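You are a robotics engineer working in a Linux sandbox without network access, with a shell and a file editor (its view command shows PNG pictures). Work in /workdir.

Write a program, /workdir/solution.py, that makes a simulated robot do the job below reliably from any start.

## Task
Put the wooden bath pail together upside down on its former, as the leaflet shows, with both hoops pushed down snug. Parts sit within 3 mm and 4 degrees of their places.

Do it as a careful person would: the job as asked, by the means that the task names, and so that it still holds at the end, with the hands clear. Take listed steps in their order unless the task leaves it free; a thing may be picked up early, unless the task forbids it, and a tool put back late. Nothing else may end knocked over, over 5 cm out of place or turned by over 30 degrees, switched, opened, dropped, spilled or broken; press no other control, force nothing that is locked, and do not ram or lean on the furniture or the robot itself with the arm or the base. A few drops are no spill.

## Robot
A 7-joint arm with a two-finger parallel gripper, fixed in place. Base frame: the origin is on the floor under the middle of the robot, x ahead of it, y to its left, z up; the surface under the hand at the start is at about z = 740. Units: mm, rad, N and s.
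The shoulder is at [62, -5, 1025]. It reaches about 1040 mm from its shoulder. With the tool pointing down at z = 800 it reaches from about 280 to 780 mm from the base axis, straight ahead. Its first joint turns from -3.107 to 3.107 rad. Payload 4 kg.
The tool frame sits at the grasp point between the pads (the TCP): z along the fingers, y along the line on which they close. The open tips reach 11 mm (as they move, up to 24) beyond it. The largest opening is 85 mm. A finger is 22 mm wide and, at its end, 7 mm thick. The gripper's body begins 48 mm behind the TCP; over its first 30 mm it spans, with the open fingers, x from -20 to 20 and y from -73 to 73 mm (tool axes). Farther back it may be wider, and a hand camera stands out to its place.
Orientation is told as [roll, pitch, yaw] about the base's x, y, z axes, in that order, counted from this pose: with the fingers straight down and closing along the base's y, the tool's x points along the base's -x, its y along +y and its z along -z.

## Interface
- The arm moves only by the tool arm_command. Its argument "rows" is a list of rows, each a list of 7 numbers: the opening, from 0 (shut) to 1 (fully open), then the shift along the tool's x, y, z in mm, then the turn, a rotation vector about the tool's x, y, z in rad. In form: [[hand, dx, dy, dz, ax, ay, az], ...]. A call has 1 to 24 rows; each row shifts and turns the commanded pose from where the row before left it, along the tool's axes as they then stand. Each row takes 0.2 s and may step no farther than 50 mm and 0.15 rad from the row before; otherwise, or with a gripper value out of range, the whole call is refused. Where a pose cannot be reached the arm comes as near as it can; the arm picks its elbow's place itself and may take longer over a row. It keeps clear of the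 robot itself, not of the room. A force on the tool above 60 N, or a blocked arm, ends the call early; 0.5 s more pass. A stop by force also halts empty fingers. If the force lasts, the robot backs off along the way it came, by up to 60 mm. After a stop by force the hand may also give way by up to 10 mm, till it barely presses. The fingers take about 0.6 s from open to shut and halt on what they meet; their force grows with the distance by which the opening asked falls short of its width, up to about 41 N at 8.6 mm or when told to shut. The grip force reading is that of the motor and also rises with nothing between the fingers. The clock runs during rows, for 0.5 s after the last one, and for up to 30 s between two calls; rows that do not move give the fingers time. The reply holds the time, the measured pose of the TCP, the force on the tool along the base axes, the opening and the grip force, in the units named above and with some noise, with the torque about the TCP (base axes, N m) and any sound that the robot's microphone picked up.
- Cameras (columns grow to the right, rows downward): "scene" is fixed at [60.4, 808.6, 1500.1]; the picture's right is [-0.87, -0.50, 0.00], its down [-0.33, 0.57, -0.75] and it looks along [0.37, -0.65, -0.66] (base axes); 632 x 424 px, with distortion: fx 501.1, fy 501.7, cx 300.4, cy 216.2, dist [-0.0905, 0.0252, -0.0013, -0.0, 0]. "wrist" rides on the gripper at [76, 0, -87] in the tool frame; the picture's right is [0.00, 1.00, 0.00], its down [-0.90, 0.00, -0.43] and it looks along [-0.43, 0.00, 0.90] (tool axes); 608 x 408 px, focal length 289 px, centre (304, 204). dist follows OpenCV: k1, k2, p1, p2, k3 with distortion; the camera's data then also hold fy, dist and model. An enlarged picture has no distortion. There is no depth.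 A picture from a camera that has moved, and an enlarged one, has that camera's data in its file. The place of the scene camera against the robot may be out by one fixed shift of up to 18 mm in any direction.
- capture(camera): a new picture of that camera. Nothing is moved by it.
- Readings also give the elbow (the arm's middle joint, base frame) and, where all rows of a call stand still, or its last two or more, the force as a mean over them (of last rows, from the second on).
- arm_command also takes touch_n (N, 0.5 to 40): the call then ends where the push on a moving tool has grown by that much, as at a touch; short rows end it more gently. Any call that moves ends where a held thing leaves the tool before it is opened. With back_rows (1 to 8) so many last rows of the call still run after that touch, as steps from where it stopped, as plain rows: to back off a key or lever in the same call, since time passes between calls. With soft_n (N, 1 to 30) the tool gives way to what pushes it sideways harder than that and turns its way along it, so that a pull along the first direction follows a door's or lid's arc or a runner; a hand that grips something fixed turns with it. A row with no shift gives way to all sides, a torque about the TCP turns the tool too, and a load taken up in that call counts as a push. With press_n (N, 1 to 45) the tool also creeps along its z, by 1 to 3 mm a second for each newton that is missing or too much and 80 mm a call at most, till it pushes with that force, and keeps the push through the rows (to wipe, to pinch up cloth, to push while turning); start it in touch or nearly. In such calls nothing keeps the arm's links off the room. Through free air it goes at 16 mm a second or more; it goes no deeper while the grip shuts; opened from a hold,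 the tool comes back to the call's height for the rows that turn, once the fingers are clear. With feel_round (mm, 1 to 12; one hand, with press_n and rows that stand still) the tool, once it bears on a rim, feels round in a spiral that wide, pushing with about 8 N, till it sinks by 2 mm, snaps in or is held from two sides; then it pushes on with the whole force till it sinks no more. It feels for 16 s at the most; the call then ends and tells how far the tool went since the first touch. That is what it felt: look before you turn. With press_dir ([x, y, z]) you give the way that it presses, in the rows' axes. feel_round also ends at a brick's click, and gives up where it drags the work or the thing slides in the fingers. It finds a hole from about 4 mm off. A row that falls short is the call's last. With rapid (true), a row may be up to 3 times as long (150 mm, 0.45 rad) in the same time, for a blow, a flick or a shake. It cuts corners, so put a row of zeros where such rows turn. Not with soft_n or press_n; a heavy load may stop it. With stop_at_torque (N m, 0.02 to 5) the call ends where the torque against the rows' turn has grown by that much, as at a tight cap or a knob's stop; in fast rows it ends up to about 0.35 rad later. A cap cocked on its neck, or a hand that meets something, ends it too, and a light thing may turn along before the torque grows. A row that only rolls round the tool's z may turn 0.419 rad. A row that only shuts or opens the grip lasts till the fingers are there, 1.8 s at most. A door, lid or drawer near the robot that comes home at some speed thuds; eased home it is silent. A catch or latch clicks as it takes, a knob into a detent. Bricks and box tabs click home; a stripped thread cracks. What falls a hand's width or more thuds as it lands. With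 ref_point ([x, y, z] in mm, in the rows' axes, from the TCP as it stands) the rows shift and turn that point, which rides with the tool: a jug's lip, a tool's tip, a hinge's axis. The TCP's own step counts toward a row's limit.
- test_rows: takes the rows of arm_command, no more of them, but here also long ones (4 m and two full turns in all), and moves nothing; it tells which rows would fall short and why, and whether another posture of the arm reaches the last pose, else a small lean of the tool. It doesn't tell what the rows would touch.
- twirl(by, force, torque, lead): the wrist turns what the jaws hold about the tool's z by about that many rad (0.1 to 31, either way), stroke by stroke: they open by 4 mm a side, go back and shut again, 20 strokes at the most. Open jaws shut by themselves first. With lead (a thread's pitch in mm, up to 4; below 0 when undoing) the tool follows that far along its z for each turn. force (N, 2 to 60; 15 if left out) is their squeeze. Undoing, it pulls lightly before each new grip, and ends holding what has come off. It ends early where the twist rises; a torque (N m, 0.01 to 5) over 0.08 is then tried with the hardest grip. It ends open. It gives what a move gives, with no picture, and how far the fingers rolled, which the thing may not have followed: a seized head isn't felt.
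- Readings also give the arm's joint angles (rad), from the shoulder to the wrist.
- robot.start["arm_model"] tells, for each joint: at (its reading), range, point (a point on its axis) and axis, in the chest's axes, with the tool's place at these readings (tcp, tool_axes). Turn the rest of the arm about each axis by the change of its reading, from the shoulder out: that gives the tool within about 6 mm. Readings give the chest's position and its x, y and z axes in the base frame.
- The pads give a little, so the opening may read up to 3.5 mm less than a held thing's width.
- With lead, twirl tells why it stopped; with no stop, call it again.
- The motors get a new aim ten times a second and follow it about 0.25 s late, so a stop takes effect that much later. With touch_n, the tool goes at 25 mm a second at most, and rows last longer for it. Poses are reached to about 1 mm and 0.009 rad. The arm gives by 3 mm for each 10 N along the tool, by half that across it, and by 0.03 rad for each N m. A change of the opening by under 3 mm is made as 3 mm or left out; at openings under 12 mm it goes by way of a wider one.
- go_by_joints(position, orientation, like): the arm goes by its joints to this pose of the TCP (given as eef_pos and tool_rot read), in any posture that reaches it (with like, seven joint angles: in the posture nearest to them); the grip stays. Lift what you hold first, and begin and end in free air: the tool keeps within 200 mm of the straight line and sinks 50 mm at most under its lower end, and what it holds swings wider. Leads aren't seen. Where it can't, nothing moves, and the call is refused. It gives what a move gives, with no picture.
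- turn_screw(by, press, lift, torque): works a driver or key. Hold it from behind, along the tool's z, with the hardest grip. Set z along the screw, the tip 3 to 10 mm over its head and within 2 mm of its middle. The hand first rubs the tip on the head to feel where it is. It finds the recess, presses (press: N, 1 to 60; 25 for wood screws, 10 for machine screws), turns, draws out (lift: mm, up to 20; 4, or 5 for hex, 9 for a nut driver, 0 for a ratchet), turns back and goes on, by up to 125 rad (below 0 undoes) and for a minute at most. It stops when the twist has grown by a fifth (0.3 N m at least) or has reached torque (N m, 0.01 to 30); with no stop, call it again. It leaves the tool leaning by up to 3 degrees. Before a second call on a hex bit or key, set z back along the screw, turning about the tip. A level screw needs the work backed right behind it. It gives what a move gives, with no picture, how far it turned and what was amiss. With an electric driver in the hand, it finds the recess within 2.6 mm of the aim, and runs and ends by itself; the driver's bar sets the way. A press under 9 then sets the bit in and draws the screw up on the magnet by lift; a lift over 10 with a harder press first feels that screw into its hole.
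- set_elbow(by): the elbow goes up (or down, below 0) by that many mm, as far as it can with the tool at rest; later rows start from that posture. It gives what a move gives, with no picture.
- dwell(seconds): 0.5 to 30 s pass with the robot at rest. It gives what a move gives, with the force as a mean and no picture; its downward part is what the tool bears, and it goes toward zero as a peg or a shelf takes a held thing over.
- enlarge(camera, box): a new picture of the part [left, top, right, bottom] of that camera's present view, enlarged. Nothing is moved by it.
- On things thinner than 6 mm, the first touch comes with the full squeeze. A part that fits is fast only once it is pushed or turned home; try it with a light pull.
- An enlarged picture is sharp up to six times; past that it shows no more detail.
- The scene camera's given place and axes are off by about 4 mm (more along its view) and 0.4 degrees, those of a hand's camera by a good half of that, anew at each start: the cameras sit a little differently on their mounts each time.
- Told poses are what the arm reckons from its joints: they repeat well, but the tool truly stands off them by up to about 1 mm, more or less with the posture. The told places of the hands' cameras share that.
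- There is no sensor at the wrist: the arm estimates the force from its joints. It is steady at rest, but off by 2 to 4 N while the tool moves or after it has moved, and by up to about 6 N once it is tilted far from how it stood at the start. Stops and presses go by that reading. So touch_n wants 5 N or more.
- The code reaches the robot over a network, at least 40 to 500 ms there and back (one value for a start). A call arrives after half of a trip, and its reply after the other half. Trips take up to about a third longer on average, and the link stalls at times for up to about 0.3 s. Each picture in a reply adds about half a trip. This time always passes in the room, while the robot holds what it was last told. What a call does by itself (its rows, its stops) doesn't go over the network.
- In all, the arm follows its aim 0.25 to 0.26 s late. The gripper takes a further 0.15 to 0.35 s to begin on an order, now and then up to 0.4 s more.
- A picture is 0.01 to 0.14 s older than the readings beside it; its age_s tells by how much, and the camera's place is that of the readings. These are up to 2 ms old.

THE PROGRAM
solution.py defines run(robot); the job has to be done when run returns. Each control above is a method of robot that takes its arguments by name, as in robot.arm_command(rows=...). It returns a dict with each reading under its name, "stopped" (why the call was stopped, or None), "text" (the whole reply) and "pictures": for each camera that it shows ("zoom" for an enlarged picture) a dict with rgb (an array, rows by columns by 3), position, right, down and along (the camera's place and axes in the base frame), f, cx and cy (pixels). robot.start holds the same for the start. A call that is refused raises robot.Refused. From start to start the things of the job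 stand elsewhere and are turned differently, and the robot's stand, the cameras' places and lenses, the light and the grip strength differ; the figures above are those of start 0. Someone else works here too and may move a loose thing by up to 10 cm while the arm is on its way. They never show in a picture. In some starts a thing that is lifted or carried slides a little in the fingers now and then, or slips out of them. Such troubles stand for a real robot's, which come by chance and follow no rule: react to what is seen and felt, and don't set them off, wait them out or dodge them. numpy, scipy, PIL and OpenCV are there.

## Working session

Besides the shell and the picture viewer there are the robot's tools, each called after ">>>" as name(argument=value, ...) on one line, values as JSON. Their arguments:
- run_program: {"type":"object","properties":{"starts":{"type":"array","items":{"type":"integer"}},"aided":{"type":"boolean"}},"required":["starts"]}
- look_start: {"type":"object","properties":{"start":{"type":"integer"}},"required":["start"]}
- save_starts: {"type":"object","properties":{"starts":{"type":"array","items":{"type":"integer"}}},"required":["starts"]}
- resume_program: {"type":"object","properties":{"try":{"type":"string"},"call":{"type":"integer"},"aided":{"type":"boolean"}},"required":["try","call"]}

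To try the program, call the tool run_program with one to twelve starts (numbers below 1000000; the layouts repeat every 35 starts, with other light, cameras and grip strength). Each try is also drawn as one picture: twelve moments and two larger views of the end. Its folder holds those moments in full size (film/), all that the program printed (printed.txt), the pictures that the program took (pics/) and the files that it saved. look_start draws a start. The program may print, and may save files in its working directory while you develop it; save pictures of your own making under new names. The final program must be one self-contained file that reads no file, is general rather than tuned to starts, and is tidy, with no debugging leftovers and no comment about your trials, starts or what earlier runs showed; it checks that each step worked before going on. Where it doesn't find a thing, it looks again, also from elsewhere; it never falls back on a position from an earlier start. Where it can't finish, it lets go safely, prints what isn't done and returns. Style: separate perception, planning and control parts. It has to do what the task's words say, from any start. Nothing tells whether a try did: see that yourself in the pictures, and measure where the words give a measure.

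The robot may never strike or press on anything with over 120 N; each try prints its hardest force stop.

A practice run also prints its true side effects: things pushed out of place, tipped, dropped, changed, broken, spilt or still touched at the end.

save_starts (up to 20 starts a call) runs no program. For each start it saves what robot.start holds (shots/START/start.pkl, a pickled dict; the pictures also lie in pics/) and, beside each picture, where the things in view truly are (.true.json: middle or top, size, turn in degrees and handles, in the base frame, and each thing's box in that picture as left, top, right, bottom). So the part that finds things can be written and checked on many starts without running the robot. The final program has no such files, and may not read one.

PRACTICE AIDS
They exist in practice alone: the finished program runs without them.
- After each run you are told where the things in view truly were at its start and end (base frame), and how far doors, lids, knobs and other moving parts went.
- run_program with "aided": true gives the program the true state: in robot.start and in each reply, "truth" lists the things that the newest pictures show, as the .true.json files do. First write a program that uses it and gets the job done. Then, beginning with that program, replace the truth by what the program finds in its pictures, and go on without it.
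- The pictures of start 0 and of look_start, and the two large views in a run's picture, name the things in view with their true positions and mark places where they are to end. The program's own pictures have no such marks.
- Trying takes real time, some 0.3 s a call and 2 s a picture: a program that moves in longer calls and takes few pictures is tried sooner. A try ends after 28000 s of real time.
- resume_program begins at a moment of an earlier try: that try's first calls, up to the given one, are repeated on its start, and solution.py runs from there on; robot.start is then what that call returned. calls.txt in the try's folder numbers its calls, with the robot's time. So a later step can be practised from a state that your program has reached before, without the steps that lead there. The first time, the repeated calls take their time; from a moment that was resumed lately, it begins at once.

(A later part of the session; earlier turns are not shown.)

```bash
cd /workdir && cat src/f_plan.py
```

```text
# =============================================================================================
# Planning: the grips and ways that there are for each part
# =============================================================================================

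CRUISE = TABLE_Z + 145          # what hangs no lower than this passes over all the parts
WELL_INSIDE = 150.0             # a load is lifted high only so far in from the boards' front
BESIDE_FORMER = 135.0           # a stave nearer than this to the former's middle may be in the way


@dataclass(eq=False)
class Way:
    """Poses of the tool from free air to a goal, and the posture at the first of them."""
    poses: list
    cost: float = 0.0
    joints: np.ndarray = None

    goal = property(lambda self: self.poses[-1])


@dataclass(eq=False)
class Grip:
    """A way to a thing, the jaws' opening on it and when they hold, and the thing's pose in the tool then."""
    way: Way
    opening: float
    width: float
    held: Pose
    leeway: float = 2.0
    closing: tuple = (0,)       # the openings asked for, one after another
    sink: float = 0.0           # how far the fingertips are pressed on the board


def clearance(body, poses, things):
    """The least distance of a body's points, at any of the poses, from the things and the table."""
    points = np.vstack([pose.apply(body) for pose in poses])
    middle, reach = (points.min(0) + points.max(0)) / 2, np.linalg.norm(np.ptp(points, axis=0)) / 2
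    near = [thing for thing in things if thing.distance(middle[None], reach + 25)[0] < reach + 25]
    return min([points[:, 2].min() - TABLE_Z] + [thing.distance(points).min() for thing in near])


def between(poses, step=12.0):
    """The poses, with more of them in the gaps."""
    return [poses[0]] + [a.towards(b, share) for a, b in zip(poses, poses[1:])
                         for share in np.linspace(0, 1, int(a.gap(b)[0] / step) + 2)[1:]]


def viewpoints(camera, target, distance, leans):
    """Poses of the empty hand from which the camera looks at the target, at these leans off the vertical."""
    eye = Pose.from_axes(0 * Z, camera.told.y, camera.sight).R
    sides = heading(deg(np.arange(0, 360, 30)))
    sights = [np.sin(lean) * side - np.cos(lean) * Z for lean in leans for side in (sides if lean else sides[:1])]
    tools = [camera.aimed(Pose.from_axes(target, down, sight).R @ eye.T, target, distance)
             for sight in sights for down in sides]
    return [tool for tool in tools if tool.z[2] < -0.8 and tool.p[2] > CRUISE]


def lifting_ways(world, tool, held):
    """Ways, to be gone backwards, that take the load in from the table's edge while it is still low."""
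    inward = max(world.front() + WELL_INSIDE - tool.apply(held.p)[0], 0)
    return [Way([tool.shifted(lift * Z + share * inward * (X + aside * Y)), tool.shifted(lift * Z)],
                lift / 5 + abs(aside) + 30 * (1 - share))
            for lift, aside, share in product((14, 25, 39, 55, 80, 110), (0, -0.4, 0.4, -0.8, 0.8), (1, 0.6, 0.35))]


# The bottom is taken by its rim where that overhangs, and slid to the former's middle afterwards.

def bottom_grips(world, bottom):
    """Grips on the rim; slanted fingers tip the bottom up as they shut. It is best if they point to the former,
    as the hand need not turn then."""
    face, grips = bottom.pose.z, []
    radii = heading(deg(np.arange(0, 360, 10))) @ bottom.pose.R.T
    for inward, slant, swing, side in product(radii, (9, 16), (0, 25, -25), (1, -1)):
        way_in = rot(face * deg(swing)) @ inward
        flush = Pose.from_axes(bottom.pose.apply(5 * Z) - 60 * inward - 17 * way_in, side * face, way_in)
        tool = flush.turned(np.cross(face, way_in) * deg(slant), bottom.pose.p + PEDESTAL_RADIUS * way_in)
        before = tool.shifted(-40 * way_in)
        cost = angle_between(inward, -world.off_centre(bottom)) / 2 + (slant - 9) / 3 + abs(swing) / 10
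        opening = 4 * slant + 16
        grips.append(Grip(Way([before.shifted(95 * Z), before, tool], cost), opening, 10, flush.inv() @ bottom.pose,
                          4, (*range(opening - 14, 20, -14), 14, 0)))
    return grips


def bottom_ways(world, held):
    """Ways to lay the held bottom on the former, short of its middle by what the lower finger needs."""
    hand, ways = held.inv(), []
    short = max(100 - np.linalg.norm(hand.p[:2]), 0)
    for angle, more in product(deg(np.arange(0, 360, 10)), (0, 4)):
        turn = Pose(R=rot(Z * (angle - bearing(hand.p))))
        tool = Pose(world.on_former(short + more, angle, FORMER_TOP + 0.5).p) @ turn @ hand
        ways.append(Way([tool.shifted(25 * Z), tool.shifted(12 * Z), tool], more))
    return ways


def centring_ways(world, bottom):
    """Ways on which the two fingertips, 40 mm apart, push the bottom to the former's middle."""
    stop = np.sqrt(BOTTOM_RADIUS ** 2 - 20 ** 2) + PAD_HALF_WIDTH - 0.1
    ways = []
    for aside, side in product(deg([0, -12, 12, -25, 25, -50, 50]), (1, -1)):
        place = world.on_former(stop, bearing(world.off_centre(bottom)) + aside, FORMER_TOP + 2 + tip_reach(40))
        tool = Pose.from_axes(place.p, side * place.y, -Z)
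        before = tool.shifted(place.x * (world.radius(bottom) + 9))
        ways.append(Way([before.shifted(50 * Z), before, tool], 10 * abs(aside)))
    return ways


# A stave goes on the former held by its faces at the narrow end. One that lies is first
# taken by its edges and stood against a rail of the rack.

def face_grips(stave):
    """Grips on the narrow end. A leaning stave may be taken with more upright fingers, which right it as they shut."""
    grips = []
    slanted = [(0, 12, 10), (18, -3, 7), (18, 8, 7), (35, 10, 4.5), (55, 17, 4.5), (70, 15.5, 8)]
    mirrored = [(-swing, -across, depth) for swing, across, depth in slanted]
    holds = [(0, 0, 10), (0, 0, 6.5), (0, 0, 5), *slanted, *mirrored]
    for (swing, across, depth), side in product(holds, (1, -1)):
        bend = rot(Z * across / 77)
        tip = bend @ [76.25 + SLOPE * depth, 0, 50 - depth] - STAVE_RADIUS * X
        down = bend @ rot(OUT_OF_STAVE * deg(-swing)) @ -ALONG_STAVE
        hold = Pose.from_axes(tip - down * tip_reach(10), side * bend @ OUT_OF_STAVE, down)
        tool = stave.pose @ hold
        slant = np.arcsin(np.clip(tool.y[2], -0.25, 0.25))
        righting = tool.turned(unit(np.cross(Z, tool.y)) * slant, stave.pose.apply(tip))
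        cost = abs(swing) / 12 + abs(across) / 6 + (10 - depth) / 2
        for (tool, more), opening in product([(tool, 0)] + [(righting, 3)] * bool(abs(slant) > deg(3)), (30, 20)):
            poses = [tool.shifted(-62 * tool.z), tool.shifted(-22 * tool.z), tool]
            grips.append(Grip(Way(poses, cost + more + 0.15 * (30 - opening)), opening, 9.3, hold.inv()))
    return grips


def edge_grips(stave, floor, leans, spots=(6, 18, -6, 30, -18, 40, -30, -40)):
    """Grips across the stave at these spots along it, as deep as the floor allows, leaning towards its narrow end."""
    stave = stave.at(stave.pose.shifted(-Z * min(clearance(STAVE.skin, [stave.pose], floor), 0)))
    shares = np.linspace(0, 1, 101)
    ridges = [stave.pose.apply(STAVE_WALL.place(np.column_stack([np.ones(101), np.full(101, side), shares])))
              for side in (0, 1)]
    up, along = stave.pose.R @ OUT_OF_STAVE, stave.pose.R @ ALONG_STAVE
    level = unit(np.cross(along, Z))
    rolls = (0,) if abs(stave.pose.y[2]) < 0.04 else (0, 0.5, 1)
    depths, grips = np.arange(-6, 10.1, 0.2), []
    for lean, spot, roll in product(leans, spots, rolls):
        across = unit((1 - roll) * stave.pose.y + roll * level * np.sign(level @ stave.pose.y))
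        ends = [ridge[50 + spot] for ridge in ridges]
        width = abs((ends[1] - ends[0]) @ across)
        down = -np.cos(deg(lean)) * np.sign(up[2]) * up - np.sin(deg(lean)) * along
        tool = Pose.from_axes(np.mean(ends, 0), across, down - across * (down @ across))
        tips = tool.apply(list(product((-11, 0, 11), np.outer((-1, 1), width / 2 + np.array([0, 6, 12])).ravel(), [0])))
        sunk = tips + depths[:, None, None] * tool.z
        gaps = np.min([sunk[..., 2] - TABLE_Z] + [board.distance(sunk) for board in floor], (0, 2))
        tool = tool.shifted(tool.z * (depths[np.argmax(np.r_[gaps[1:], 0] < 0.2)] - tip_reach(width)))
        bite = min(np.minimum(tip_reach(width) - z, PAD_HALF_WIDTH - np.abs(x)).max()
                   for x, _, z in (tool.local(ridge).T for ridge in ridges))
        cost = abs(lean - leans[0]) / 20 + abs(spot - 4) / 14 + 0.3 * roll + max(5 - bite, 0)
        for tool, (play, more) in product((tool, tool.turned(np.pi * tool.z)), ((11, 0), (6, 1))):
            if bite > 1.8 and tool.z[2] < -0.5:
                way = Way([tool.shifted(-70 * tool.z), tool.shifted(-25 * tool.z), tool], cost + more)
                grips.append(Grip(way, round(width + play), width, tool.inv() @ stave.pose, 0.9, (width - 4.5,), 0.8))
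    return grips


def seating_way(world, held, tuck):
    """Down outside the next place, in between the neighbours, and into the groove with the foot tucked in a little."""
    place = world.next_place()
    place = place.turned(place.y * tuck / 100, place.apply(50 * Z))
    steps = [(9, 128), (9, 30), (8, 9), (0.5, 8), (0.6, 0)]
    poses = [place.shifted(out * place.x + up * Z) @ held.inv() for out, up in steps]
    lift = max(1.2 - clearance(hand_points(15), poses[-1:], world.all(BOTTOM)), 0.8)
    return Way(poses[:-1] + [poses[-1].shifted(lift * Z)], lift)


def standing_ways(rack, held):
    """Ways that stand the held stave on the rack with its hollow side against a tall rail."""
    ways = []
    for rail, side, x in product(TALL_RAILS, (1, -1), np.arange(-126, 127, 21)):
        place = rack.pose @ Pose((x, rail + side * 8.5, 50.8), rot(Z * side * np.pi / 2) @ rot(Y * deg(0.5)))
        steps = [(5, 90), (5, 40), (3, 15), (0, 14), (0, 0)]
        ways.append(Way([place.shifted(out * place.x + up * Z) @ held.inv() for out, up in steps],
                        abs(x) / 100 - rail / 60))
    return ways


def lowering_way(tool, cost=0.0):
    return Way([tool.shifted(70 * Z), tool.shifted(20 * Z), tool], cost)


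def burden(stave, world):
    """How much it would disturb loose staves and hoops to lift this stave."""
    others = [thing for thing in world.loose() + world.all(*HOOP_SEATS) if thing is not stave]
    lifted = [stave.pose.shifted(Z * lift) for lift in (5, 12, 25, 50)]
    covered = [other for other in others if clearance(STAVE.skin, lifted, [other]) < -1]
    leaning = [other for other in others if other.shape is STAVE and overlap(stave, other) > -0.99
               and other.pose.z[2] < min(np.cos(deg(6)), stave.pose.z[2])]
    return 30 * len(covered) + 15 * len(leaning) * (stave.pose.z[2] > 0.5)


def pressing_tools(stave, others):
    """Poses of the nearly shut fingers on the stave's upper face, edge or end that have room, each with its lean."""
    spots = (6.2, 0, 0), (-1, 25, 0), (-2.5, 0, 50), (-2, 0, 0), (-1, -25, 0), (6, 0, -50)
    up = stave.pose.R[2] * [1.7, 1, 1.3]
    spot = stave.pose.apply(spots[np.argmax(np.r_[up, -up])])
    for lean, way, side in product((0, 12, 24, 36), heading(deg(np.arange(0, 360, 30))), (1, -1)):
        tool = Pose.from_axes(spot, side * np.cross(Z, way), np.tan(deg(lean)) * way - Z)
        tool = tool.shifted(tool.x * np.sign(tool.x @ way) * PAD_HALF_WIDTH * (lean > 0) - tool.z * tip_reach(12))
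        if (lean or side > 0) and clearance(hand_points(12), [tool], others) > 2:
            yield tool, lean


def dragging_ways(world, stave, kin, tried):
    """Ways down on the stave and along, that drag it to where there is more room and the arm reaches it.
    Those like the slides that were tried from here cost more."""
    others, boards = world.obstacles(stave), world.all(RACK, TRAY)
    loose = [thing for thing in others if thing.shape is not TRAY]
    sides = stave.pose.apply(list(product([0], (-34, 34), (-10, 20)))) * [1, 1, 0] + (TABLE_Z + 24) * Z
    front, stuck, weight, slides = world.front(), max(depth_in(stave, others), 0), burden(stave, world), []
    for slide in [length * way for length in (35, 60, 90) for way in heading(deg(np.arange(0, 360, 15)))]:
        end = stave.at(stave.pose.shifted(slide))
        if clearance(STAVE.core, between([stave.pose, end.pose]), others) > 0.5 - stuck:
            room = min(thing.distance(sides + slide, 14).min() for thing in loose)
            off_board = min(board.distance(end.pose.p[None] * [1, 1, 0] + TABLE_Z * Z, 90)[0] for board in boards)
            too_far = np.linalg.norm((end.pose.p - kin.shoulder)[:2]) - 0.92 * (kin.upper_arm + kin.forearm)
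            at_former, at_edge = 170 - world.radius(end), front + 50 - end.pose.p[0]
            hemmed = np.maximum([too_far / 12, at_former / 6, at_edge / 3], 0).sum()
            repeats = sum(np.exp(-2 * angle_between(slide, other) ** 2) for other in tried)
            cost = weight + np.linalg.norm(slide) / 60 - room / 4 + off_board / 15 + hemmed + 8 * repeats
            slides.append((cost, slide))
    return [Way([tool.shifted(-60 * tool.z), tool.shifted(8 * Z), tool, tool.shifted(slide)], cost + lean / 24)
            for tool, lean in pressing_tools(stave, others) for cost, slide in sorted(slides, key=lambda s: s[0])[:12]]


# A hoop is taken by its wall, let go round the staves' ends and pushed down with a corner of the shut fingers.

def hoop_grips(hoop):
    wall, grips = hoop.shape.solids[0], []
    for angle, slant, swing, side in product(deg(np.arange(0, 360, 15)), (5, 0, -5), (0, 10, -10, 20, -20), (1, -1)):
        out = heading(angle)
        tip = out * (wall.outer[0] + wall.inner[0]) / 2 + Z * (2.5 + 11 * abs(np.sin(deg(swing))))
        down = rot(out * deg(swing)) @ (out * SLOPE - Z)
        hold = Pose.from_axes(tip - down * tip_reach(3), side * out, down)
        tool = hoop.pose @ hold.turned(np.cross(Z, out) * deg(5 - slant), tip + 5 * Z)
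        for opening, cost in ((22, 0), (14, 1.5)):
            way = Way([tool.shifted(-85 * tool.z), tool.shifted(-26 * tool.z), tool],
                      cost + (5 - slant) / 4 + abs(swing) / 8)
            grips.append(Grip(way, opening, 3.5, hold.inv(), 1.2))
    return grips


def hoop_ways(world, held):
    """Ways that bring the held hoop level round the staves' ends, with the fingertips just above them."""
    tips = held.local([(x, y, tip_reach(14)) for x in (-11, 11) for y in (-14, 14)])
    height = 100 + 1.3 - tips[:, 2].min()
    tools = [world.on_former(0, angle, height) @ held.inv() for angle in deg(np.arange(0, 360, 10))]
    return [Way([tool.shifted(45 * Z), tool.shifted(12 * Z), tool]) for tool in tools]


def pushing_ways(world, hoop, angle, height):
    """Ways along the staves that push the hoop's upper edge down to this height, at about this bearing."""
    ways = []
    for aside, lean, side in product(deg(np.arange(-90, 91, 15)), (13, 18), (1, -1)):
        corner = world.on_former(PAIL_RADIUS + 1.2 - SLOPE * height, angle + aside, height)
        out, up = corner.x, corner.R @ ALONG_STAVE
        rise = max(hoop.pose.apply(hoop.shape.bounds[1][2] * Z + PAIL_RADIUS * hoop.pose.R.T @ out)[2] - corner.p[2], 0)
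        tool = Pose.from_axes(corner.p, side * corner.y, -Z - out * np.tan(deg(lean)))
        tool = tool.shifted(tool.x * np.sign(tool.x @ out) * PAD_HALF_WIDTH - tool.z * tip_reach(0))
        steps = [(130 - height, 8), (rise + 14, 5), (rise + 5, 0), (0, 0)]
        poses = [tool.shifted(along * up + off * out) for along, off in steps]
        ways.append(Way(poses, 4 * abs(aside) + (lean - 13) / 5))
    return ways


# =============================================================================================
# Planning: choosing among them
# =============================================================================================

class Planner:
    """Chooses ways that the arm can follow from its posture() and that keep clear of the things."""

    def __init__(self, kin, world, posture):
        self.kin, self.world, self.posture = kin, world, posture
        self.mishaps = []       # the goals of ways that went wrong; their like is tried last
        self.drags = []         # where staves have been dragged from, each with the slide that was tried

    def mishaps_at(self, point, within):
        return [pose for pose in self.mishaps if np.linalg.norm(pose.p - point) < within]

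    def reachable(self, ways):
        """Those of the ways that the arm can follow, also from well above, the cheapest first."""
        if not ways:
            return []
        kin = self.kin
        for way in ways:
            way.poses[0] = kin.drawn_in(way.poses[0])
        track, good = kin.follow([[kin.raised(way.poses[0], -70 * Z[None], CRUISE + 110), *way.poses] for way in ways])
        for way, postures in zip(ways, track):
            way.joints = postures[1]
            strain = np.maximum(np.abs(postures[:, 4]).max() - 1.3, 0) + 3 * np.maximum(0.5 - postures[:, 3].min(), 0)
            repeats = sum(way.goal.gap(pose)[1] < deg(7) for pose in self.mishaps_at(way.goal.p, 20))
            way.cost += 0.1 * turning_time(self.posture(), way.joints) + strain + 2 * repeats
        return sorted([way for way, ok in zip(ways, good) if ok], key=lambda way: way.cost)

    def first_free(self, ways, body, things, leeway):
        """The best of the ways along which the body keeps clear of the things, or None."""
        return next((way for way in self.reachable(ways) if clearance(body, [way.goal], things) > leeway
                     and clearance(body, between(way.poses), things) > leeway), None)

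    def free_grips(self, grips, things):
        """Yields the grips that the arm reaches and the hand has room for, the best first."""
        by_way = {grip.way: grip for grip in grips}
        for way in self.reachable(list(by_way)):
            grip = by_way[way]
            hand = hand_points(grip.opening)
            if clearance(hand, [way.goal], things) > grip.leeway:
                above = self.kin.raised(way.poses[0], hand, CRUISE)
                if clearance(hand, between([above, *way.poses]), things) > grip.leeway:
                    yield grip

    def transit(self, start, way, body, load):
        """Poses from above the start to above the way's first pose, and the posture there. A load does not
        swing out towards the table's edge on them, and the bottom goes low if there is room and little to turn."""
        kin, world = self.kin, self.world
        low = load and load.shape is BOTTOM and start.gap(way.poses[0])[1] < deg(35)
        for floor in CRUISE + np.array([-85, -60] * bool(low) + [0, 60, 130]):
            up, over = (kin.raised(pose, body, min(floor, CRUISE)) for pose in (start, way.poses[0]))
            ends, _ = kin.solve(np.array([up.p, over.p]), np.array([up.R, over.R]), [self.posture(), way.joints])
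            poses = kin.swing(up, over, *ends, body[::6], floor)
            if load:
                x = np.array([pose.apply(load.pose.p)[0] for pose in poses])
                short = np.minimum(np.linspace(x[0], x[-1], len(x)), world.front() + WELL_INSIDE) - x
                poses = [kin.drawn_in(pose.shifted(gap * X)) if gap > 0 else pose for pose, gap in zip(poses, short)]
            if clearance(body[::6], poses[2:-2:2], world.obstacles() if floor < CRUISE else world.bounds()) > 8:
                break
        return [up, *poses[1:], over], ends[1]

    def looks(self, tools, camera, body, count, steep):
        """Ways to some of the tool poses, whose sights are well spread and about steep off the vertical."""
        if not tools:
            return []
        track, good = self.kin.follow([[tool] for tool in tools])
        sights, upright = np.array([tool.R @ camera.sight for tool in tools]), np.array([-tool.z[2] for tool in tools])
        joints, chosen, spread = self.posture(), [], np.full(len(tools), 1.5 * steep)
        while len(chosen) < count and good.any():
            merit = (12 * spread - 8 * np.maximum(angle_between(sights, -Z) - steep, 0) + 4 * upright
                     - 0.6 * turning_time(joints, track[:, 0]))
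            best = np.argmax(np.where(good, merit, -np.inf))
            good[best] = False
            if clearance(body, [tools[best]], self.world.obstacles()) > 12 and not self.mishaps_at(tools[best].p, 20):
                joints, spread = track[best, 0], np.minimum(spread, angle_between(sights, sights[best]))
                chosen.append(Way([tools[best]], joints=joints))
        return chosen

    def seating(self, held, opening, others):
        """The way that puts the held stave at its place, or None. After a mishap the foot is tucked in otherwise."""
        world = self.world
        way = seating_way(world, held, (1.2, 2.4, 0)[len(self.mishaps_at(world.next_place().apply(60 * Z), 25)) % 3])
        seated = world.seated().values()
        strays = [thing for thing in others if thing.shape not in (FORMER, BOTTOM) and thing not in seated]
        by_edges = opening > MAX_OPENING / 2
        if by_edges or way.cost > 6 or clearance(held.apply(STAVE.skin), between(way.poses), strays) < 0:
            return None
        return self.first_free([way], hand_points(15), others, 0.5)

    def standing(self, held, opening, others, leeway=11):
        """The way that stands the held stave in the rack, or None."""
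        ways = self.reachable(standing_ways(self.world.one(RACK), held))
        return next((way for way in ways if self.has_room(way, held, opening, others, leeway)), None)

    def laying(self, held, opening, others):
        """The way that lays the held stave on a board, turned so that it can be stood up from there, or None."""
        lying = resting(STAVE, rot(Y * deg(95 if held.x[2] > 0 else -85)), TABLE_Z + BOARD + 0.3)
        hold, hand = held.inv(), hand_points(round(opening - 10))
        lying = lying.shifted(Z * max(TABLE_Z + BOARD + 0.5 - (lying @ hold).apply(hand)[:, 2].min(), 0))
        if lying.p[2] > TABLE_Z + 30:
            return None
        again = edge_grips(Thing(STAVE, lying.shifted(-BOARD * Z)), [], (24,), (6,))[0].way
        loose = [thing for thing in others if thing.shape not in (RACK, TRAY)]
        spots = [board.pose.apply((x, y, 10)) for board in self.world.all(RACK, TRAY)
                 for x in np.arange(-90, 91, 30) for y in np.arange(-105, 106, 30)]
        ways = self.reachable([lowering_way(Pose(spot * [1, 1, 0], rot(Z * yaw)) @ lying @ hold,
                                            np.linalg.norm(spot - self.world.one(RACK).pose.p) / 100)
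                               for spot in spots if min(thing.distance(spot[None], 60)[0] for thing in loose) > 42
                               for yaw in deg(np.arange(0, 360, 30))])
        before = {Way([way.goal @ held @ lying.inv() @ pose.shifted(BOARD * Z) for pose in again.poses], way.cost): way
                  for way in ways}
        return next((before[later] for later in self.reachable(list(before))
                     if self.has_room(before[later], held, opening, others, 0.4)
                     and clearance(hand_points(MAX_OPENING), [later.goal.shifted(4 * Z)], others) > 3), None)

    def has_room(self, way, held, opening, others, leeway):
        """Whether the stave can be set down on this way, and the opened hand can back off."""
        hand, stave, raised = hand_points(opening), held.apply(STAVE.skin), self.kin.raised
        back = way.goal.shifted(-45 * way.goal.z)
        stave_path = [way.goal, way.poses[0], raised(way.poses[0], stave, CRUISE)]
        hand_path = [way.poses[0], way.goal, back, raised(back, hand, CRUISE)]
        boards = self.world.all(RACK, TRAY)
        return (clearance(stave, [way.goal], boards) > -0.5
                and clearance(stave, between(stave_path), [thing for thing in others if thing not in boards]) > 5
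                and clearance(hand, [way.goal], others) > leeway
                and clearance(hand, between(hand_path, 25), others) > leeway)

    def setting_down(self, held, opening, may_seat):
        """The way that brings the held stave nearest to its place, or None. The hand makes do with less room
        than its grip was chosen for, as the stave may sit a little otherwise."""
        plans = [self.seating] * may_seat + [partial(self.standing, leeway=4), self.laying]
        return next(filter(None, (plan(held, opening, self.world.obstacles()) for plan in plans)), None)

    def rank(self, stave):
        """Lower for a stave that is better moved first: one beside the former, or one that is free and near."""
        world, radius = self.world, self.world.radius(stave)
        return (burden(stave, world) + len(self.mishaps_at(stave.pose.p, 75)) + radius / 300 - stave.pose.z[2]
                - 12 * (radius < BESIDE_FORMER))

    def next_stave(self):
        """Which stave to move next, and the grip for it or else the way to drag it; or None."""
        world = self.world
        floor = world.all(RACK, TRAY, BOTTOM)
        means = [(0, face_grips, self.seating),
                 (8, lambda stave: edge_grips(stave, floor, (24, 36, 17, 50, 66, 0)), self.standing),
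                 (10, face_grips, self.standing),
                 (12, lambda stave: edge_grips(stave, floor, (0, -10, -20, 24, -32, -45)), self.laying)]
        ranks = {stave: self.rank(stave) for stave in world.loose()}
        astray = [stave for stave in ranks if stave.pose.z[2] < 0.95 or world.radius(stave) < BESIDE_FORMER]
        options = [*product(ranks, means[:1]), *product(astray, means[1:])]
        for stave, (_, grips, plan) in sorted(options, key=lambda option: ranks[option[0]] + option[1][0]):
            others = world.obstacles(stave)
            for grip in islice(self.free_grips(grips(stave), others), 24):
                if plan(grip.held, grip.opening, others):
                    return stave, grip
        lying = [stave for stave in astray if abs(stave.pose.z[2]) < 0.8]
        return self.dragging(lying) or self.dragging(astray or ranks)

    def dragging(self, staves):
        """Which of the staves to drag, and the way for that; or None."""
        drags = {}
        for stave in staves:
            tried = [slide for place, slide in self.drags if np.linalg.norm(place - stave.pose.p) < 15]
            drags.update(dict.fromkeys(dragging_ways(self.world, stave, self.kin, tried), stave))
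        return next(((drags[way], way) for way in self.reachable(list(drags))
                     if clearance(hand_points(12), between(way.poses), self.world.obstacles(drags[way])) > 2), None)
```

>>> save_starts(starts=[1007])

```text
shots/1007: start.pkl, pics/000_scene.true.json, pics/000_wrist.true.json
```

```bash
cd /workdir && cat dev/cr.py dev/ps.py; ls -d */ | head -40; ls runs 2>/dev/null | tail -3; find . -maxdepth 2 -name "032_start1007" | head
```

```text
# views of a clean run, from its pics folder
exec(open('/workdir/dev/ds.py').read())
import json
class CR:
    def __init__(s,run):
        s.dir=sorted(glob.glob(f'/workdir/runs/*{run}'))[-1]; n=s.dir.split('start')[-1]
        st=pickle.load(open(f'/workdir/shots/{n}/start.pkl','rb'))
        tool=Pose(st['eef_pos'],Rotation.from_euler('xyz',st['tool_rot']).as_matrix()@TOOL_DOWN)
        s.cam=Camera(st['pictures']['wrist'],tool)
        s.fs=sorted([f for f in glob.glob(s.dir+'/pics/*.png') if '/000_' not in f],key=lambda f:int(f.split('/')[-1].split('_')[0]))
        views=s.views(0,1,2,3); former=find_former(views,TABLE_MIDDLE,TABLE_HALF)
        former=fit(former,s.views(4,5,6,7,8)+views,ON_TOP_ROUND,(9,*FAR,0.7),calibrate=True); found=[former]
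        for shape in (RACK,TRAY): found.append(find_board(shape,views,TABLE_MIDDLE,TABLE_HALF,found))
        s.w=World(); s.w.things=found; s.cam.board_hue=hue_of(found[1:],views)
    def view(s,k,w=85):
        p=json.load(open(s.fs[k][:-3]+'json')); p['rgb']=cv2.imread(s.fs[k])[:,:,::-1]; return View(p,s.cam,w)
    def views(s,*ks,w=85): return [s.view(k,w) for k in ks]
import sys,glob,cv2,numpy as np
d=sorted(glob.glob(f'/workdir/runs/*{sys.argv[1]}'))[-1]
fs=sorted([f for f in glob.glob(d+'/pics/*.png') if '/000_' not in f],key=lambda f:int(f.split('/')[-1].split('_')[0]))
ts=[l.split() for l in open(d+'/calls.txt') if 'enlarge' in l or 'capture' in l]
ks=list(eval(sys.argv[2])); cols=int(sys.argv[3]); w=int(sys.argv[4]); h=w*2//3
S=np.zeros((h*((len(ks)+cols-1)//cols),w*cols,3),np.uint8)
for i,k in enumerate(ks):
    im=cv2.resize(cv2.imread(fs[k]),(w,h),interpolation=cv2.INTER_AREA)
    cv2.putText(im,f'{k} {float(ts[k][1]):.0f}s c{ts[k][0]}',(3,14),0,0.45,(0,0,0),3); cv2.putText(im,f'{k} {float(ts[k][1]):.0f}s c{ts[k][0]}',(3,14),0,0.45,(0,255,255),1)
    S[h*(i//cols):h*(i//cols+1),w*(i%cols):w*(i%cols+1)]=im
cv2.imwrite('/workdir/v/a.png',S)
dev/
old/
pics/
runs/
shots/
src/
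src_a/
src_v1/
src_v2/
src_v3/
src_v4/
src_v5/
src_v6/
src_v7/
start0/
v/
032_start1009
032_start1010
032_start1011
./runs/032_start1007
```

```bash
cd /workdir && python3 dev/ps.py 032_start1007 "range(108,132)" 6 300; cat runs/032_start1007/printed.txt; grep -n "def drag\|def move_stave\|def pick\|def place_staves\|def staves" src/h_job.py
```

```text
Setback with the staves: the stave slipped out of the fingers
Setback with the staves: the stave slipped out of the fingers
Setback with the staves: stopped in row 1: the held thing left the tool; the commanded pose is now the measured one
Setback with the broad hoop: the broad hoop slipped out of the fingers
The pail is together.
247:    def pick(self, thing, grip):
306:    def move_stave(self):
321:    def drag(self, stave, way):
```

View /workdir/v/a.png

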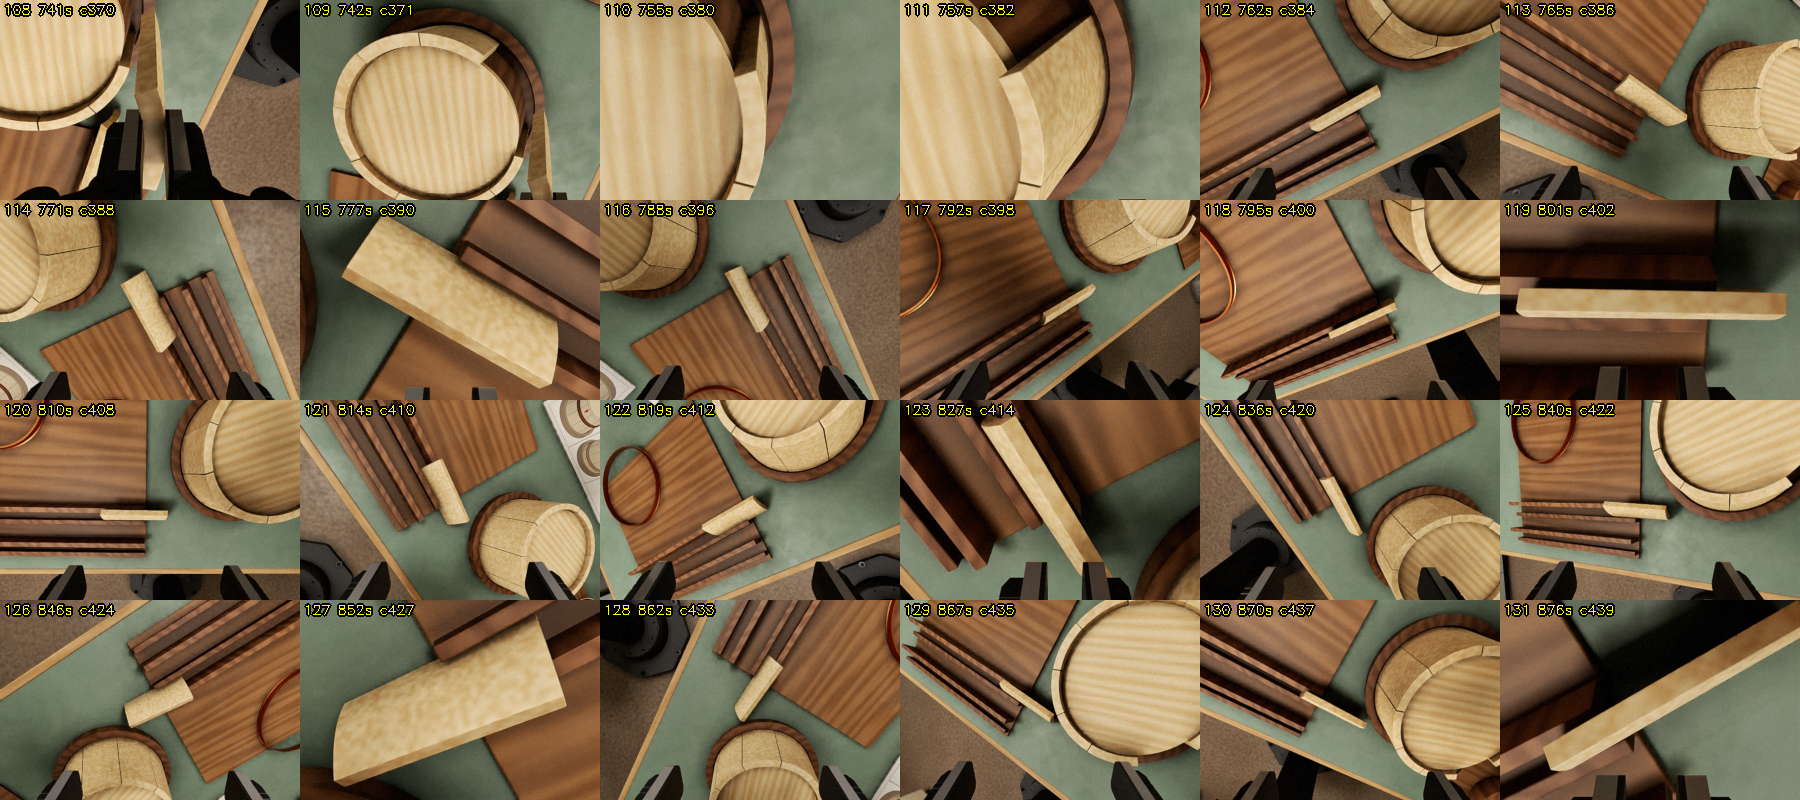

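```bash
cd /workdir && cat src/h_job.py
```

```text
# =============================================================================================
# The job: keeping track of the things
# =============================================================================================

TABLE_MIDDLE, TABLE_HALF = np.array([580.0, 80.0]), np.array([280.0, 560.0])    # where things are sought


def need(plan, what):
    if plan is None:
        raise Setback(f"there is no way to {what}")
    return plan


class Watch:
    """Takes pictures, and keeps the world up to date with what they show."""

    def __init__(self, hand, world):
        self.hand, self.world = hand, world
        self.overviews = 0
        self.searches = 0       # for staves, one after another
        self.unfound = 0        # how many staves the last search left missing
        self.fresh = []         # the staves that have just been seen from close by
        self.doubts = []        # places where staves may no longer be as believed
        self.surprised = False  # whether something was not where it was believed to be, since the boards were checked

    missing = property(lambda self: STAVES - len(self.world.all(STAVE)))

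    def doubt(self, place):
        self.doubts = [other for other in self.doubts if np.hypot(*(other - place)[:2]) > 60] + [place]

    def overview(self):
        """Views of the whole table, from other places each time."""
        aside = 70 * heading(2.4 * self.overviews) * (self.overviews > 0)
        self.overviews += 1
        spots = sorted([(560, 320, 750), (560, -170, 750)], key=lambda spot: abs(spot[1] - self.hand.arm.pose.p[1]))
        return [view for spot in spots for view in self.hand.look(spot + aside, 330, 480, 2, deg(16))]

    def survey(self):
        """Finds the former, the boards, the bottom and the hoops anywhere on the table."""
        world, views = self.world, self.overview()
        former = find_former(views, TABLE_MIDDLE, TABLE_HALF)
        if former.support > 0.2:
            close = self.hand.look(former.pose.apply(60 * Z), 112, 290, 5)
            former = fit(former, close + views, ON_TOP_ROUND, (9, *FAR, 0.7), calibrate=True)
        found = [former]
        for shape in (RACK, TRAY):
            found.append(find_board(shape, views, TABLE_MIDDLE, TABLE_HALF, found))
        for thing, sure in zip(found, (SURE_FORMER, SURE_BOARD, SURE_BOARD)):
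            if thing.support < sure:
                self.hand.camera.error = Pose()
                raise Setback(f"the {thing.shape.name} is not found")
        world.things = found
        self.hand.camera.board_hue = hue_of(world.all(RACK, TRAY), views)
        self.seek_rounds(views)

    def seek_rounds(self, views):
        """Finds those of the bottom and the hoops that are not on the former, from views of the whole table."""
        world = self.world
        placed = [thing.shape for thing in world.things if world.radius(thing) < 60]
        shapes = [shape for shape in (BOTTOM, *HOOP_SEATS) if shape not in placed]
        for shape, thing in [(shape, self.seek_round(shape, views, TABLE_MIDDLE, TABLE_HALF)) for shape in shapes]:
            if thing is None or thing.support < SURE_ROUND:
                self.locate(shape)

    def check_boards(self):
        """Notes it if the former or a board has been moved; what was on a board is then sought anew."""
        self.surprised = False
        world, views = self.world, self.overview()
        self.check_former(views)
        boards = world.all(RACK, TRAY)
        for board in boards:
            others = [thing for thing in world.all(FORMER, RACK, TRAY) if thing is not board]
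            seen = world.put(find_board_again(board, views, others, far=True))
            if board.shape is TRAY and (pedestal := world.one(PEDESTAL)):
                pedestal.pose = pedestal.pose.shifted(seen.pose.p - board.pose.p)
        if any(world.one(board.shape).pose.gap(board.pose)[0] > 4 for board in boards):
            world.forget(*world.loose())
            self.seek_rounds(views)

    def check_former(self, views):
        """Notes where the former stands, and seeks it if the views do not show it where it was."""
        world, former = self.world, self.world.one(FORMER)
        whole = len(world.seated()) == STAVES
        guess = Thing(PAIL if whole else FORMER, former.pose)
        others = world.but(former, *(world.all(STAVE) if whole else ()))
        seen = fit(guess, views, (1.5, 1.5, *ON_TOP_ROUND[2:]), FAR[2:], others)
        if seen.support < SURE_FORMER or seen.pose.gap(former.pose)[0] > 3:
            views = self.hand.look(former.pose.apply(40 * Z), 210, 380, 3)
            seen = best_of([fit(guess, views, ON_TOP_ROUND, FAR, others), find_former(views, former.pose.p[:2], 130)])
            if seen.support < SURE_FORMER:
                raise Setback("the former is not found")
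        shift = world.off_centre(seen)
        world.shift_former(shift)
        if np.linalg.norm(shift) > 3 and world.in_groove() and not world.hooped():
            self.doubt(seen.pose.p)
            raise Setback("the former has been moved with staves on it")

    def seek_round(self, shape, views, middle, half):
        """Notes the bottom or a hoop if the views show it."""
        world = self.world
        world.forget(world.one(shape))
        thing = find_round(shape, views, middle, half, world.things)
        return world.put(thing) if thing.support > 0.3 else None

    def inspect(self, shape):
        """The bottom or a hoop, seen from close by where it was believed to be or near there; or None."""
        world = self.world
        for _ in range(2):
            thing = world.one(shape)
            if thing:
                views = self.hand.look(thing.pose.p + 10 * Z, 115, 290, 3)
                seen = fit_round(thing, views, world.but(thing))
                if seen.support > SURE_ROUND:
                    return world.put(seen)
                self.surprised = True
                self.seek_round(shape, views, thing.pose.p[:2], 110)
        world.forget(world.one(shape))
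        return None

    def areas(self):
        """Yields views of the whole table, then of its parts from closer by, with their middle and half size."""
        yield self.overview(), TABLE_MIDDLE, TABLE_HALF
        for thing in self.world.all(FORMER, RACK, TRAY):
            yield self.hand.look(thing.pose.p, 230, 400, 3, deg(24)), thing.pose.p[:2], 200

    def locate(self, shape):
        """The bottom or a hoop, seen from close by; it is sought farther off if it is not where it was."""
        areas = self.areas()
        while not (thing := self.inspect(shape)):
            self.seek_round(shape, *need(next(areas, None), f"find the {shape.name}"))
        return thing

    def gauge(self, *shapes):
        """Measures from the side how these hoops sit on the pail."""
        world = self.world
        views = self.hand.look(world.on_former(0, 0, 50).p, 100, 270, 3, deg(50), (0.85, 1))
        self.check_former(views)
        for shape in shapes:
            hoop = find_on_pail(shape, views, world.one(FORMER))
            if hoop.support < SURE_ROUND:
                self.locate(shape)
                raise Setback(f"the {shape.name} is not round the staves")
            world.put(hoop)
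        return views

    def review(self, middle, radius, count=3, guesses=()):
        """Checks the staves about a place against new views, and looks for those that are missing."""
        world = self.world
        views = self.hand.look((*middle[:2], 775), radius + 50, 230 + radius, count, deg(24))

        def near(thing, more=0):
            return np.linalg.norm((thing.pose.p - middle)[:2]) < radius + more

        rack = world.one(RACK)
        if near(rack, 160):
            world.put(find_board_again(rack, views, world.but(rack)))
        for stave in filter(near, world.all(STAVE)):
            world.forget(stave)
            seen = find_again(stave, views, world.things)
            if seen:
                world.put(seen)
            else:
                self.surprised = True
        if self.missing and near(world.one(FORMER), STAVE_RADIUS):
            guesses = [*guesses, *filter(near, guess_on_former(views, world))]
        if self.missing:
            world.things += find_staves(views, middle[:2], radius, self.missing, world.obstacles(), guesses)
        world.align()
        self.fresh = list(filter(near, world.all(STAVE))) if radius < 100 else []

    def search_staves(self):
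        """Looks for missing staves: on the rack, then all over the table, then at its parts from closer by."""
        world, rack = self.world, self.world.one(RACK)
        self.searches += 1
        if self.missing > 2:
            racked = [Thing(STAVE, rack.pose @ place) for place in RACK_PLACES]
            self.review(rack.pose.apply((-20, -50, 0)), 200, 4, racked)
        if self.missing:
            views, others = self.overview(), world.obstacles()
            for guess in find_staves(views, TABLE_MIDDLE, TABLE_HALF, self.missing, others, (), LIKELY_STAVE):
                if self.missing:
                    self.review(guess.pose.p, 65, 3, [guess])
        spots = [TABLE_MIDDLE + TABLE_HALF * [x, y] for x in (-0.5, 0.3) for y in (-0.4, 0, 0.4, 0.8)]
        spots.sort(key=lambda spot: np.linalg.norm(spot - rack.pose.p[:2]))
        for spot in [world.one(FORMER).pose.p[:2], *spots]:
            if self.missing:
                self.review(np.r_[spot, TABLE_Z], 150, 4)
        self.unfound = self.missing

    def confirm(self, thing):
        """From the hand's place over the thing: by how much it lies off where it was believed to be."""
        view = self.hand.picture(thing.pose.apply(thing.shape.skin))
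        slack = (2, 2, 0.3, 0.02, 0.02, 0.04) if thing.shape is STAVE else (1, 1, 0.2, 0.003, 0.003, 1e-5)
        seen = fit(thing, [view], slack, FAR[2:], self.world.but(thing))
        distance, turn = seen.pose.gap(thing.pose)
        if seen.support < 0.35 or distance > 3.5 or turn > deg(5):
            raise Setback(f"the {thing.shape.name} is not where it was")
        return seen.pose @ thing.pose.inv()

    def check_load(self, over_former):
        """Sees how the held thing sits in the fingers, and where the former is if the hand is over that."""
        hand, held = self.hand, self.hand.held
        view = hand.picture(held.pose.apply(held.shape.skin))
        seen = find_in_hand(held, view, self.world.things)
        if seen.support < SURE_HELD[held.shape]:
            raise Setback(f"the {held.shape.name} is not seen in the fingers")
        hand.load.thing = seen.at(view.tool.inv() @ seen.pose)
        if over_former:
            view = hand.picture(self.world.one(FORMER).pose.apply(FORMER.skin))
            view.load = [seen]
            self.check_former([view])

    def check_seat(self, stave):
        """From the hand's place over a stave that was just put in the groove, and from a step to the side:
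        whether it stands at its place."""
        world, hand = self.world, self.hand
        views = [hand.picture(stave.pose.apply(STAVE.skin))]
        aside = hand.arm.aim.shifted(75 * stave.pose.x)
        if not hand.planner.reachable([Way([aside, aside])]):
            aside = hand.arm.aim.shifted(-60 * stave.pose.x)
        hand.move((FAST, aside), (FAST, aside))
        views.append(hand.picture(stave.pose.apply(STAVE.skin)))
        others = world.but(stave)
        stave = world.put(judged(fit(stave, views, (3, 3, 3, 0.06, 0.06, 0.06), FAR[2:], others), views, others), stave)
        return stave.support > 0.6 and stave in world.seated().values()


# =============================================================================================
# The job: its steps and their order
# =============================================================================================

MOST_STEPS, MOST_SETBACKS, MOST_SEARCHES = 160, 30, 3


class Job:
    """Does the next step that is still open, as long as there is one."""

    def __init__(self, robot):
        self.world = World()
        self.hand = Hand(robot, self.world)
        self.arm, self.planner, self.watch = self.hand.arm, self.hand.planner, Watch(self.hand, self.world)
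        self.ring_seen = False      # whether all the staves have been looked over on the former
        self.pushes = dict.fromkeys(HOOP_SEATS, 0)

    def pick(self, thing, grip):
        self.arm.opening = grip.opening
        self.hand.travel(grip.way)
        self.hand.take(thing, grip, self.watch.confirm(thing))

    def carry(self, plan, early=3.5):
        """Brings the load along the way that plan gives for its pose in the tool, after a look at it from
        the way's first pose."""
        hand, load = self.hand, self.hand.load
        purpose = f"set the {load.thing.shape.name} down"
        for _ in range(3):
            hand.travel(need(plan(load.thing.pose), purpose))
            self.watch.check_load(self.world.radius(hand.held) < 100)
            way = need(plan(load.thing.pose), purpose)
            if way.poses[0].gap(self.arm.aim)[0] < 25:
                break
        hand.travel(way)
        hand.descend(way, early)
        return way

    def take_round(self, shape):
        world, thing = self.world, self.watch.locate(shape)
        if self.watch.surprised or (self.on_top(thing) if shape is BOTTOM else world.round_staves(thing)):
            return
        if shape is BOTTOM and not world.one(PEDESTAL):
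            world.put(Thing(PEDESTAL, Pose(thing.pose.p)))
        grips = bottom_grips(world, thing) if shape is BOTTOM else hoop_grips(thing)
        grip = next(self.planner.free_grips(grips, world.obstacles(thing)), None)
        self.pick(thing, need(grip, f"take the {shape.name}"))

    # The bottom

    def on_top(self, bottom):
        return abs(self.world.height(bottom) - FORMER_TOP) < 4 and self.world.radius(bottom) < 70

    def lay_bottom(self):
        world, hand = self.world, self.hand
        way = self.carry(lambda held: self.planner.first_free(
            bottom_ways(world, held), hand_points(22), world.obstacles(), 0.3))
        world.put(hand.held)
        hand.release(22, self.arm.aim.shifted(-35 * way.goal.z))
        self.watch.locate(BOTTOM)

    def centre_bottom(self):
        world, hand = self.world, self.hand
        bottom = world.one(BOTTOM)
        way = need(self.planner.first_free(centring_ways(world, bottom), hand_points(40), world.obstacles(bottom), 1.0),
                   "centre the bottom")
        self.arm.opening = 40
        hand.travel(way)
        self.watch.confirm(bottom)
        hand.descend(way)
        back = way.goal.towards(way.poses[1], 0.6)
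        hand.move((SLOW, back), (STEADY, hand.raised(back)))
        world.put(bottom.at(bottom.pose.shifted(-world.off_centre(bottom))))
        self.watch.locate(BOTTOM)

    # The staves

    def move_stave(self):
        """Picks up the handiest stave, or drags one that cannot be gripped where it lies."""
        choice = self.planner.next_stave()
        if choice is None:
            self.world.forget(*self.world.loose())
        stave, plan = need(choice, "take a stave")
        if stave.pose.z[2] < 0.995 and stave not in self.watch.fresh:
            self.watch.review(stave.pose.p, 65)
            return
        self.watch.fresh, self.watch.searches, self.ring_seen = [], 0, False
        if isinstance(plan, Grip):
            self.pick(stave, plan)
        else:
            self.drag(stave, plan)

    def drag(self, stave, way):
        arm, hand = self.arm, self.hand
        _, near, touch, end = way.poses
        self.planner.drags.append((stave.pose.p, end.p - touch.p))
        arm.opening = 12
        hand.travel(way)
        self.watch.confirm(stave)
        hand.move((STEADY, near))
        hand.ease_to(touch.shifted(-1.5 * Z))
        arm.move((SLOW, arm.aim.shifted(end.p - touch.p)), press_n=8, press_dir=(-Z @ touch.R).tolist())
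        arm.aim = arm.pose
        hand.move((STEADY, hand.raised(arm.aim)))
        self.world.put(stave.at(stave.pose.shifted(end.p - touch.p)), stave)
        self.watch.review(end.p, 85)

    def set_stave_down(self):
        world, hand, load = self.world, self.hand, self.hand.load
        way = self.carry(lambda held: self.planner.setting_down(held, load.grip.opening, not self.watch.doubts), 8)
        placed = hand.held
        if world.radius(placed) > 90:
            if placed.pose.z[2] < 0.9:
                self.planner.mishaps.append(load.grip.way.goal)
            world.put(placed)
            hand.release(load.grip.opening, way.goal.shifted(-45 * way.goal.z))
            self.watch.review(placed.pose.p, 50)
            return
        if self.arm.pose.p[2] > way.goal.p[2] + 2.2:
            self.watch.check_load(False)
            placed = hand.held
            if world.height(placed) > 52:
                raise Setback("the stave has not gone down into the groove")
        placed = world.put(placed.at(placed.pose.shifted(Z * (50 - world.height(placed)))))
        hand.release(15, way.goal.shifted(-24 * way.goal.z))
        self.arm.opening = 45
        hand.move((STEADY, way.goal.shifted(75 * Z)), (STEADY, way.goal.shifted(75 * Z)))
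        if not self.watch.check_seat(placed):
            self.planner.mishaps.append(way.goal)
            self.watch.review(placed.pose.p, 65)

    def search_staves(self):
        self.watch.search_staves()
        if self.watch.missing and not self.world.loose():
            raise Setback("a stave is not found")

    def look_ring_over(self):
        self.watch.review(self.world.one(FORMER).pose.p, 100, 4)
        self.ring_seen = True

    # The hoops

    def lay_hoop(self):
        world, hand, shape = self.world, self.hand, self.hand.load.thing.shape
        self.carry(lambda held: self.planner.first_free(
            hoop_ways(world, held), hand_points(14), world.obstacles(*world.all(STAVE)), 0.3))
        world.put(Thing(shape, world.on_former(0, 0, HOOP_SEATS[shape])))
        hand.release(14, self.arm.aim.shifted(20 * Z))
        self.pushes[shape] = 0

    def push_hoop(self, shape):
        """Pushes the hoop down at three places, the highest first; harder each time that it is needed."""
        world, hand = self.world, self.hand
        if not self.pushes[shape]:
            self.watch.gauge(shape)
        hoop = world.one(shape)
        self.pushes[shape] += 1
        top = min(world.height(hoop), HOOP_SEATS[shape]) + shape.bounds[1][2] - self.pushes[shape]
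        others = world.obstacles(hoop, *world.all(STAVE))
        self.arm.opening = 0
        for angle in bearing(hoop.pose.z) + deg([180, 60, 300]):
            way = need(self.planner.first_free(pushing_ways(world, hoop, angle, top), hand_points(0), others, 0.3),
                       f"push the {shape.name} down")
            hand.travel(way)
            hand.descend(Way(way.poses[:-1]))
            hand.ease_to(way.goal, min(8 + 6 * self.pushes[shape], 30))
            hand.move((2 * SLOW, way.poses[1]), (STEADY, way.poses[0]))
        self.watch.gauge(*(shape for shape, pushes in self.pushes.items() if pushes))
        if not self.snug(shape):
            raise Setback(f"the {shape.name} is not down yet")

    def snug(self, shape):
        hoop = self.world.one(shape)
        return (self.pushes[shape] and self.world.height(hoop) < HOOP_SEATS[shape] + 1.5
                and angle_between(hoop.pose.z, Z) < deg(2))

    # Deciding

    def next_step(self):
        """What is still to do, and the action that goes towards it if there is one; None once the pail is done."""
        world, watch, load = self.world, self.watch, self.hand.load
        if not world.things:
            return "finding the parts", watch.survey
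        if load and load.setbacks > 2:
            return f"the {load.thing.shape.name}", self.put_back
        if load:
            shape = load.thing.shape
            return f"the {shape.name}", {BOTTOM: self.lay_bottom, STAVE: self.set_stave_down}.get(shape, self.lay_hoop)
        if watch.surprised:
            return "finding the parts", watch.check_boards
        if watch.doubts:
            return "the staves", lambda: watch.review(watch.doubts.pop(), 130)
        watch.unfound = min(watch.unfound, watch.missing)
        if watch.missing > watch.unfound or watch.missing and not world.loose():
            return "the staves", self.search_staves if watch.searches < MOST_SEARCHES else None
        bottom = world.one(BOTTOM)
        if bottom is None or not self.on_top(bottom):
            return "the bottom", lambda: self.take_round(BOTTOM)
        if world.radius(bottom) > 1.2 and not world.seated():
            return "the bottom", self.centre_bottom
        if world.loose():
            return "the staves", self.move_stave
        if not self.ring_seen:
            return "the staves", self.look_ring_over
        for shape in HOOP_SEATS:
            hoop = world.one(shape)
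            if hoop is None or not world.round_staves(hoop):
                return f"the {shape.name}", lambda: self.take_round(shape)
            if not self.snug(shape):
                return f"the {shape.name}", lambda: self.push_hoop(shape)
        return None

    def put_back(self):
        self.watch.doubt(self.hand.load.origin.p)
        self.hand.put_back()

    def recover(self):
        """Backs off to free air after a setback, and notes that things may have moved about there."""
        arm, hand = self.arm, self.hand
        self.planner.mishaps.append(hand.goal)
        if hand.load:
            hand.load.setbacks += 1
        if self.world.things and not self.ring_seen and (not hand.load or hand.load.thing.shape is STAVE):
            self.watch.doubt(arm.aim.p)
        self.watch.surprised = bool(self.world.things)
        self.ring_seen = self.ring_seen and (self.world.hooped() or bool(hand.load))
        back = arm.aim if hand.load else arm.aim.shifted(-20 * arm.aim.z)
        arm.move((2 * SLOW, back), (STEADY, hand.raised(back)))
        arm.untwist()

    def run(self):
        setbacks = 0
        self.arm.untwist()
        for _ in range(MOST_STEPS):
            step = self.next_step()
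            if step is None or step[1] is None or setbacks == MOST_SETBACKS:
                break
            try:
                step[1]()
            except Setback as setback:
                print(f"Setback with {step[0]}: {setback}")
                setbacks += 1
                self.recover()
        if self.hand.load:
            with suppress(Setback):
                self.hand.put_back()
        self.arm.move((STEADY, self.hand.raised(self.arm.aim).shifted(40 * Z)))
        print("The pail is together." if step is None else f"Not done: {step[0]} and what comes after.")


def run(robot):
    Job(robot).run()
```

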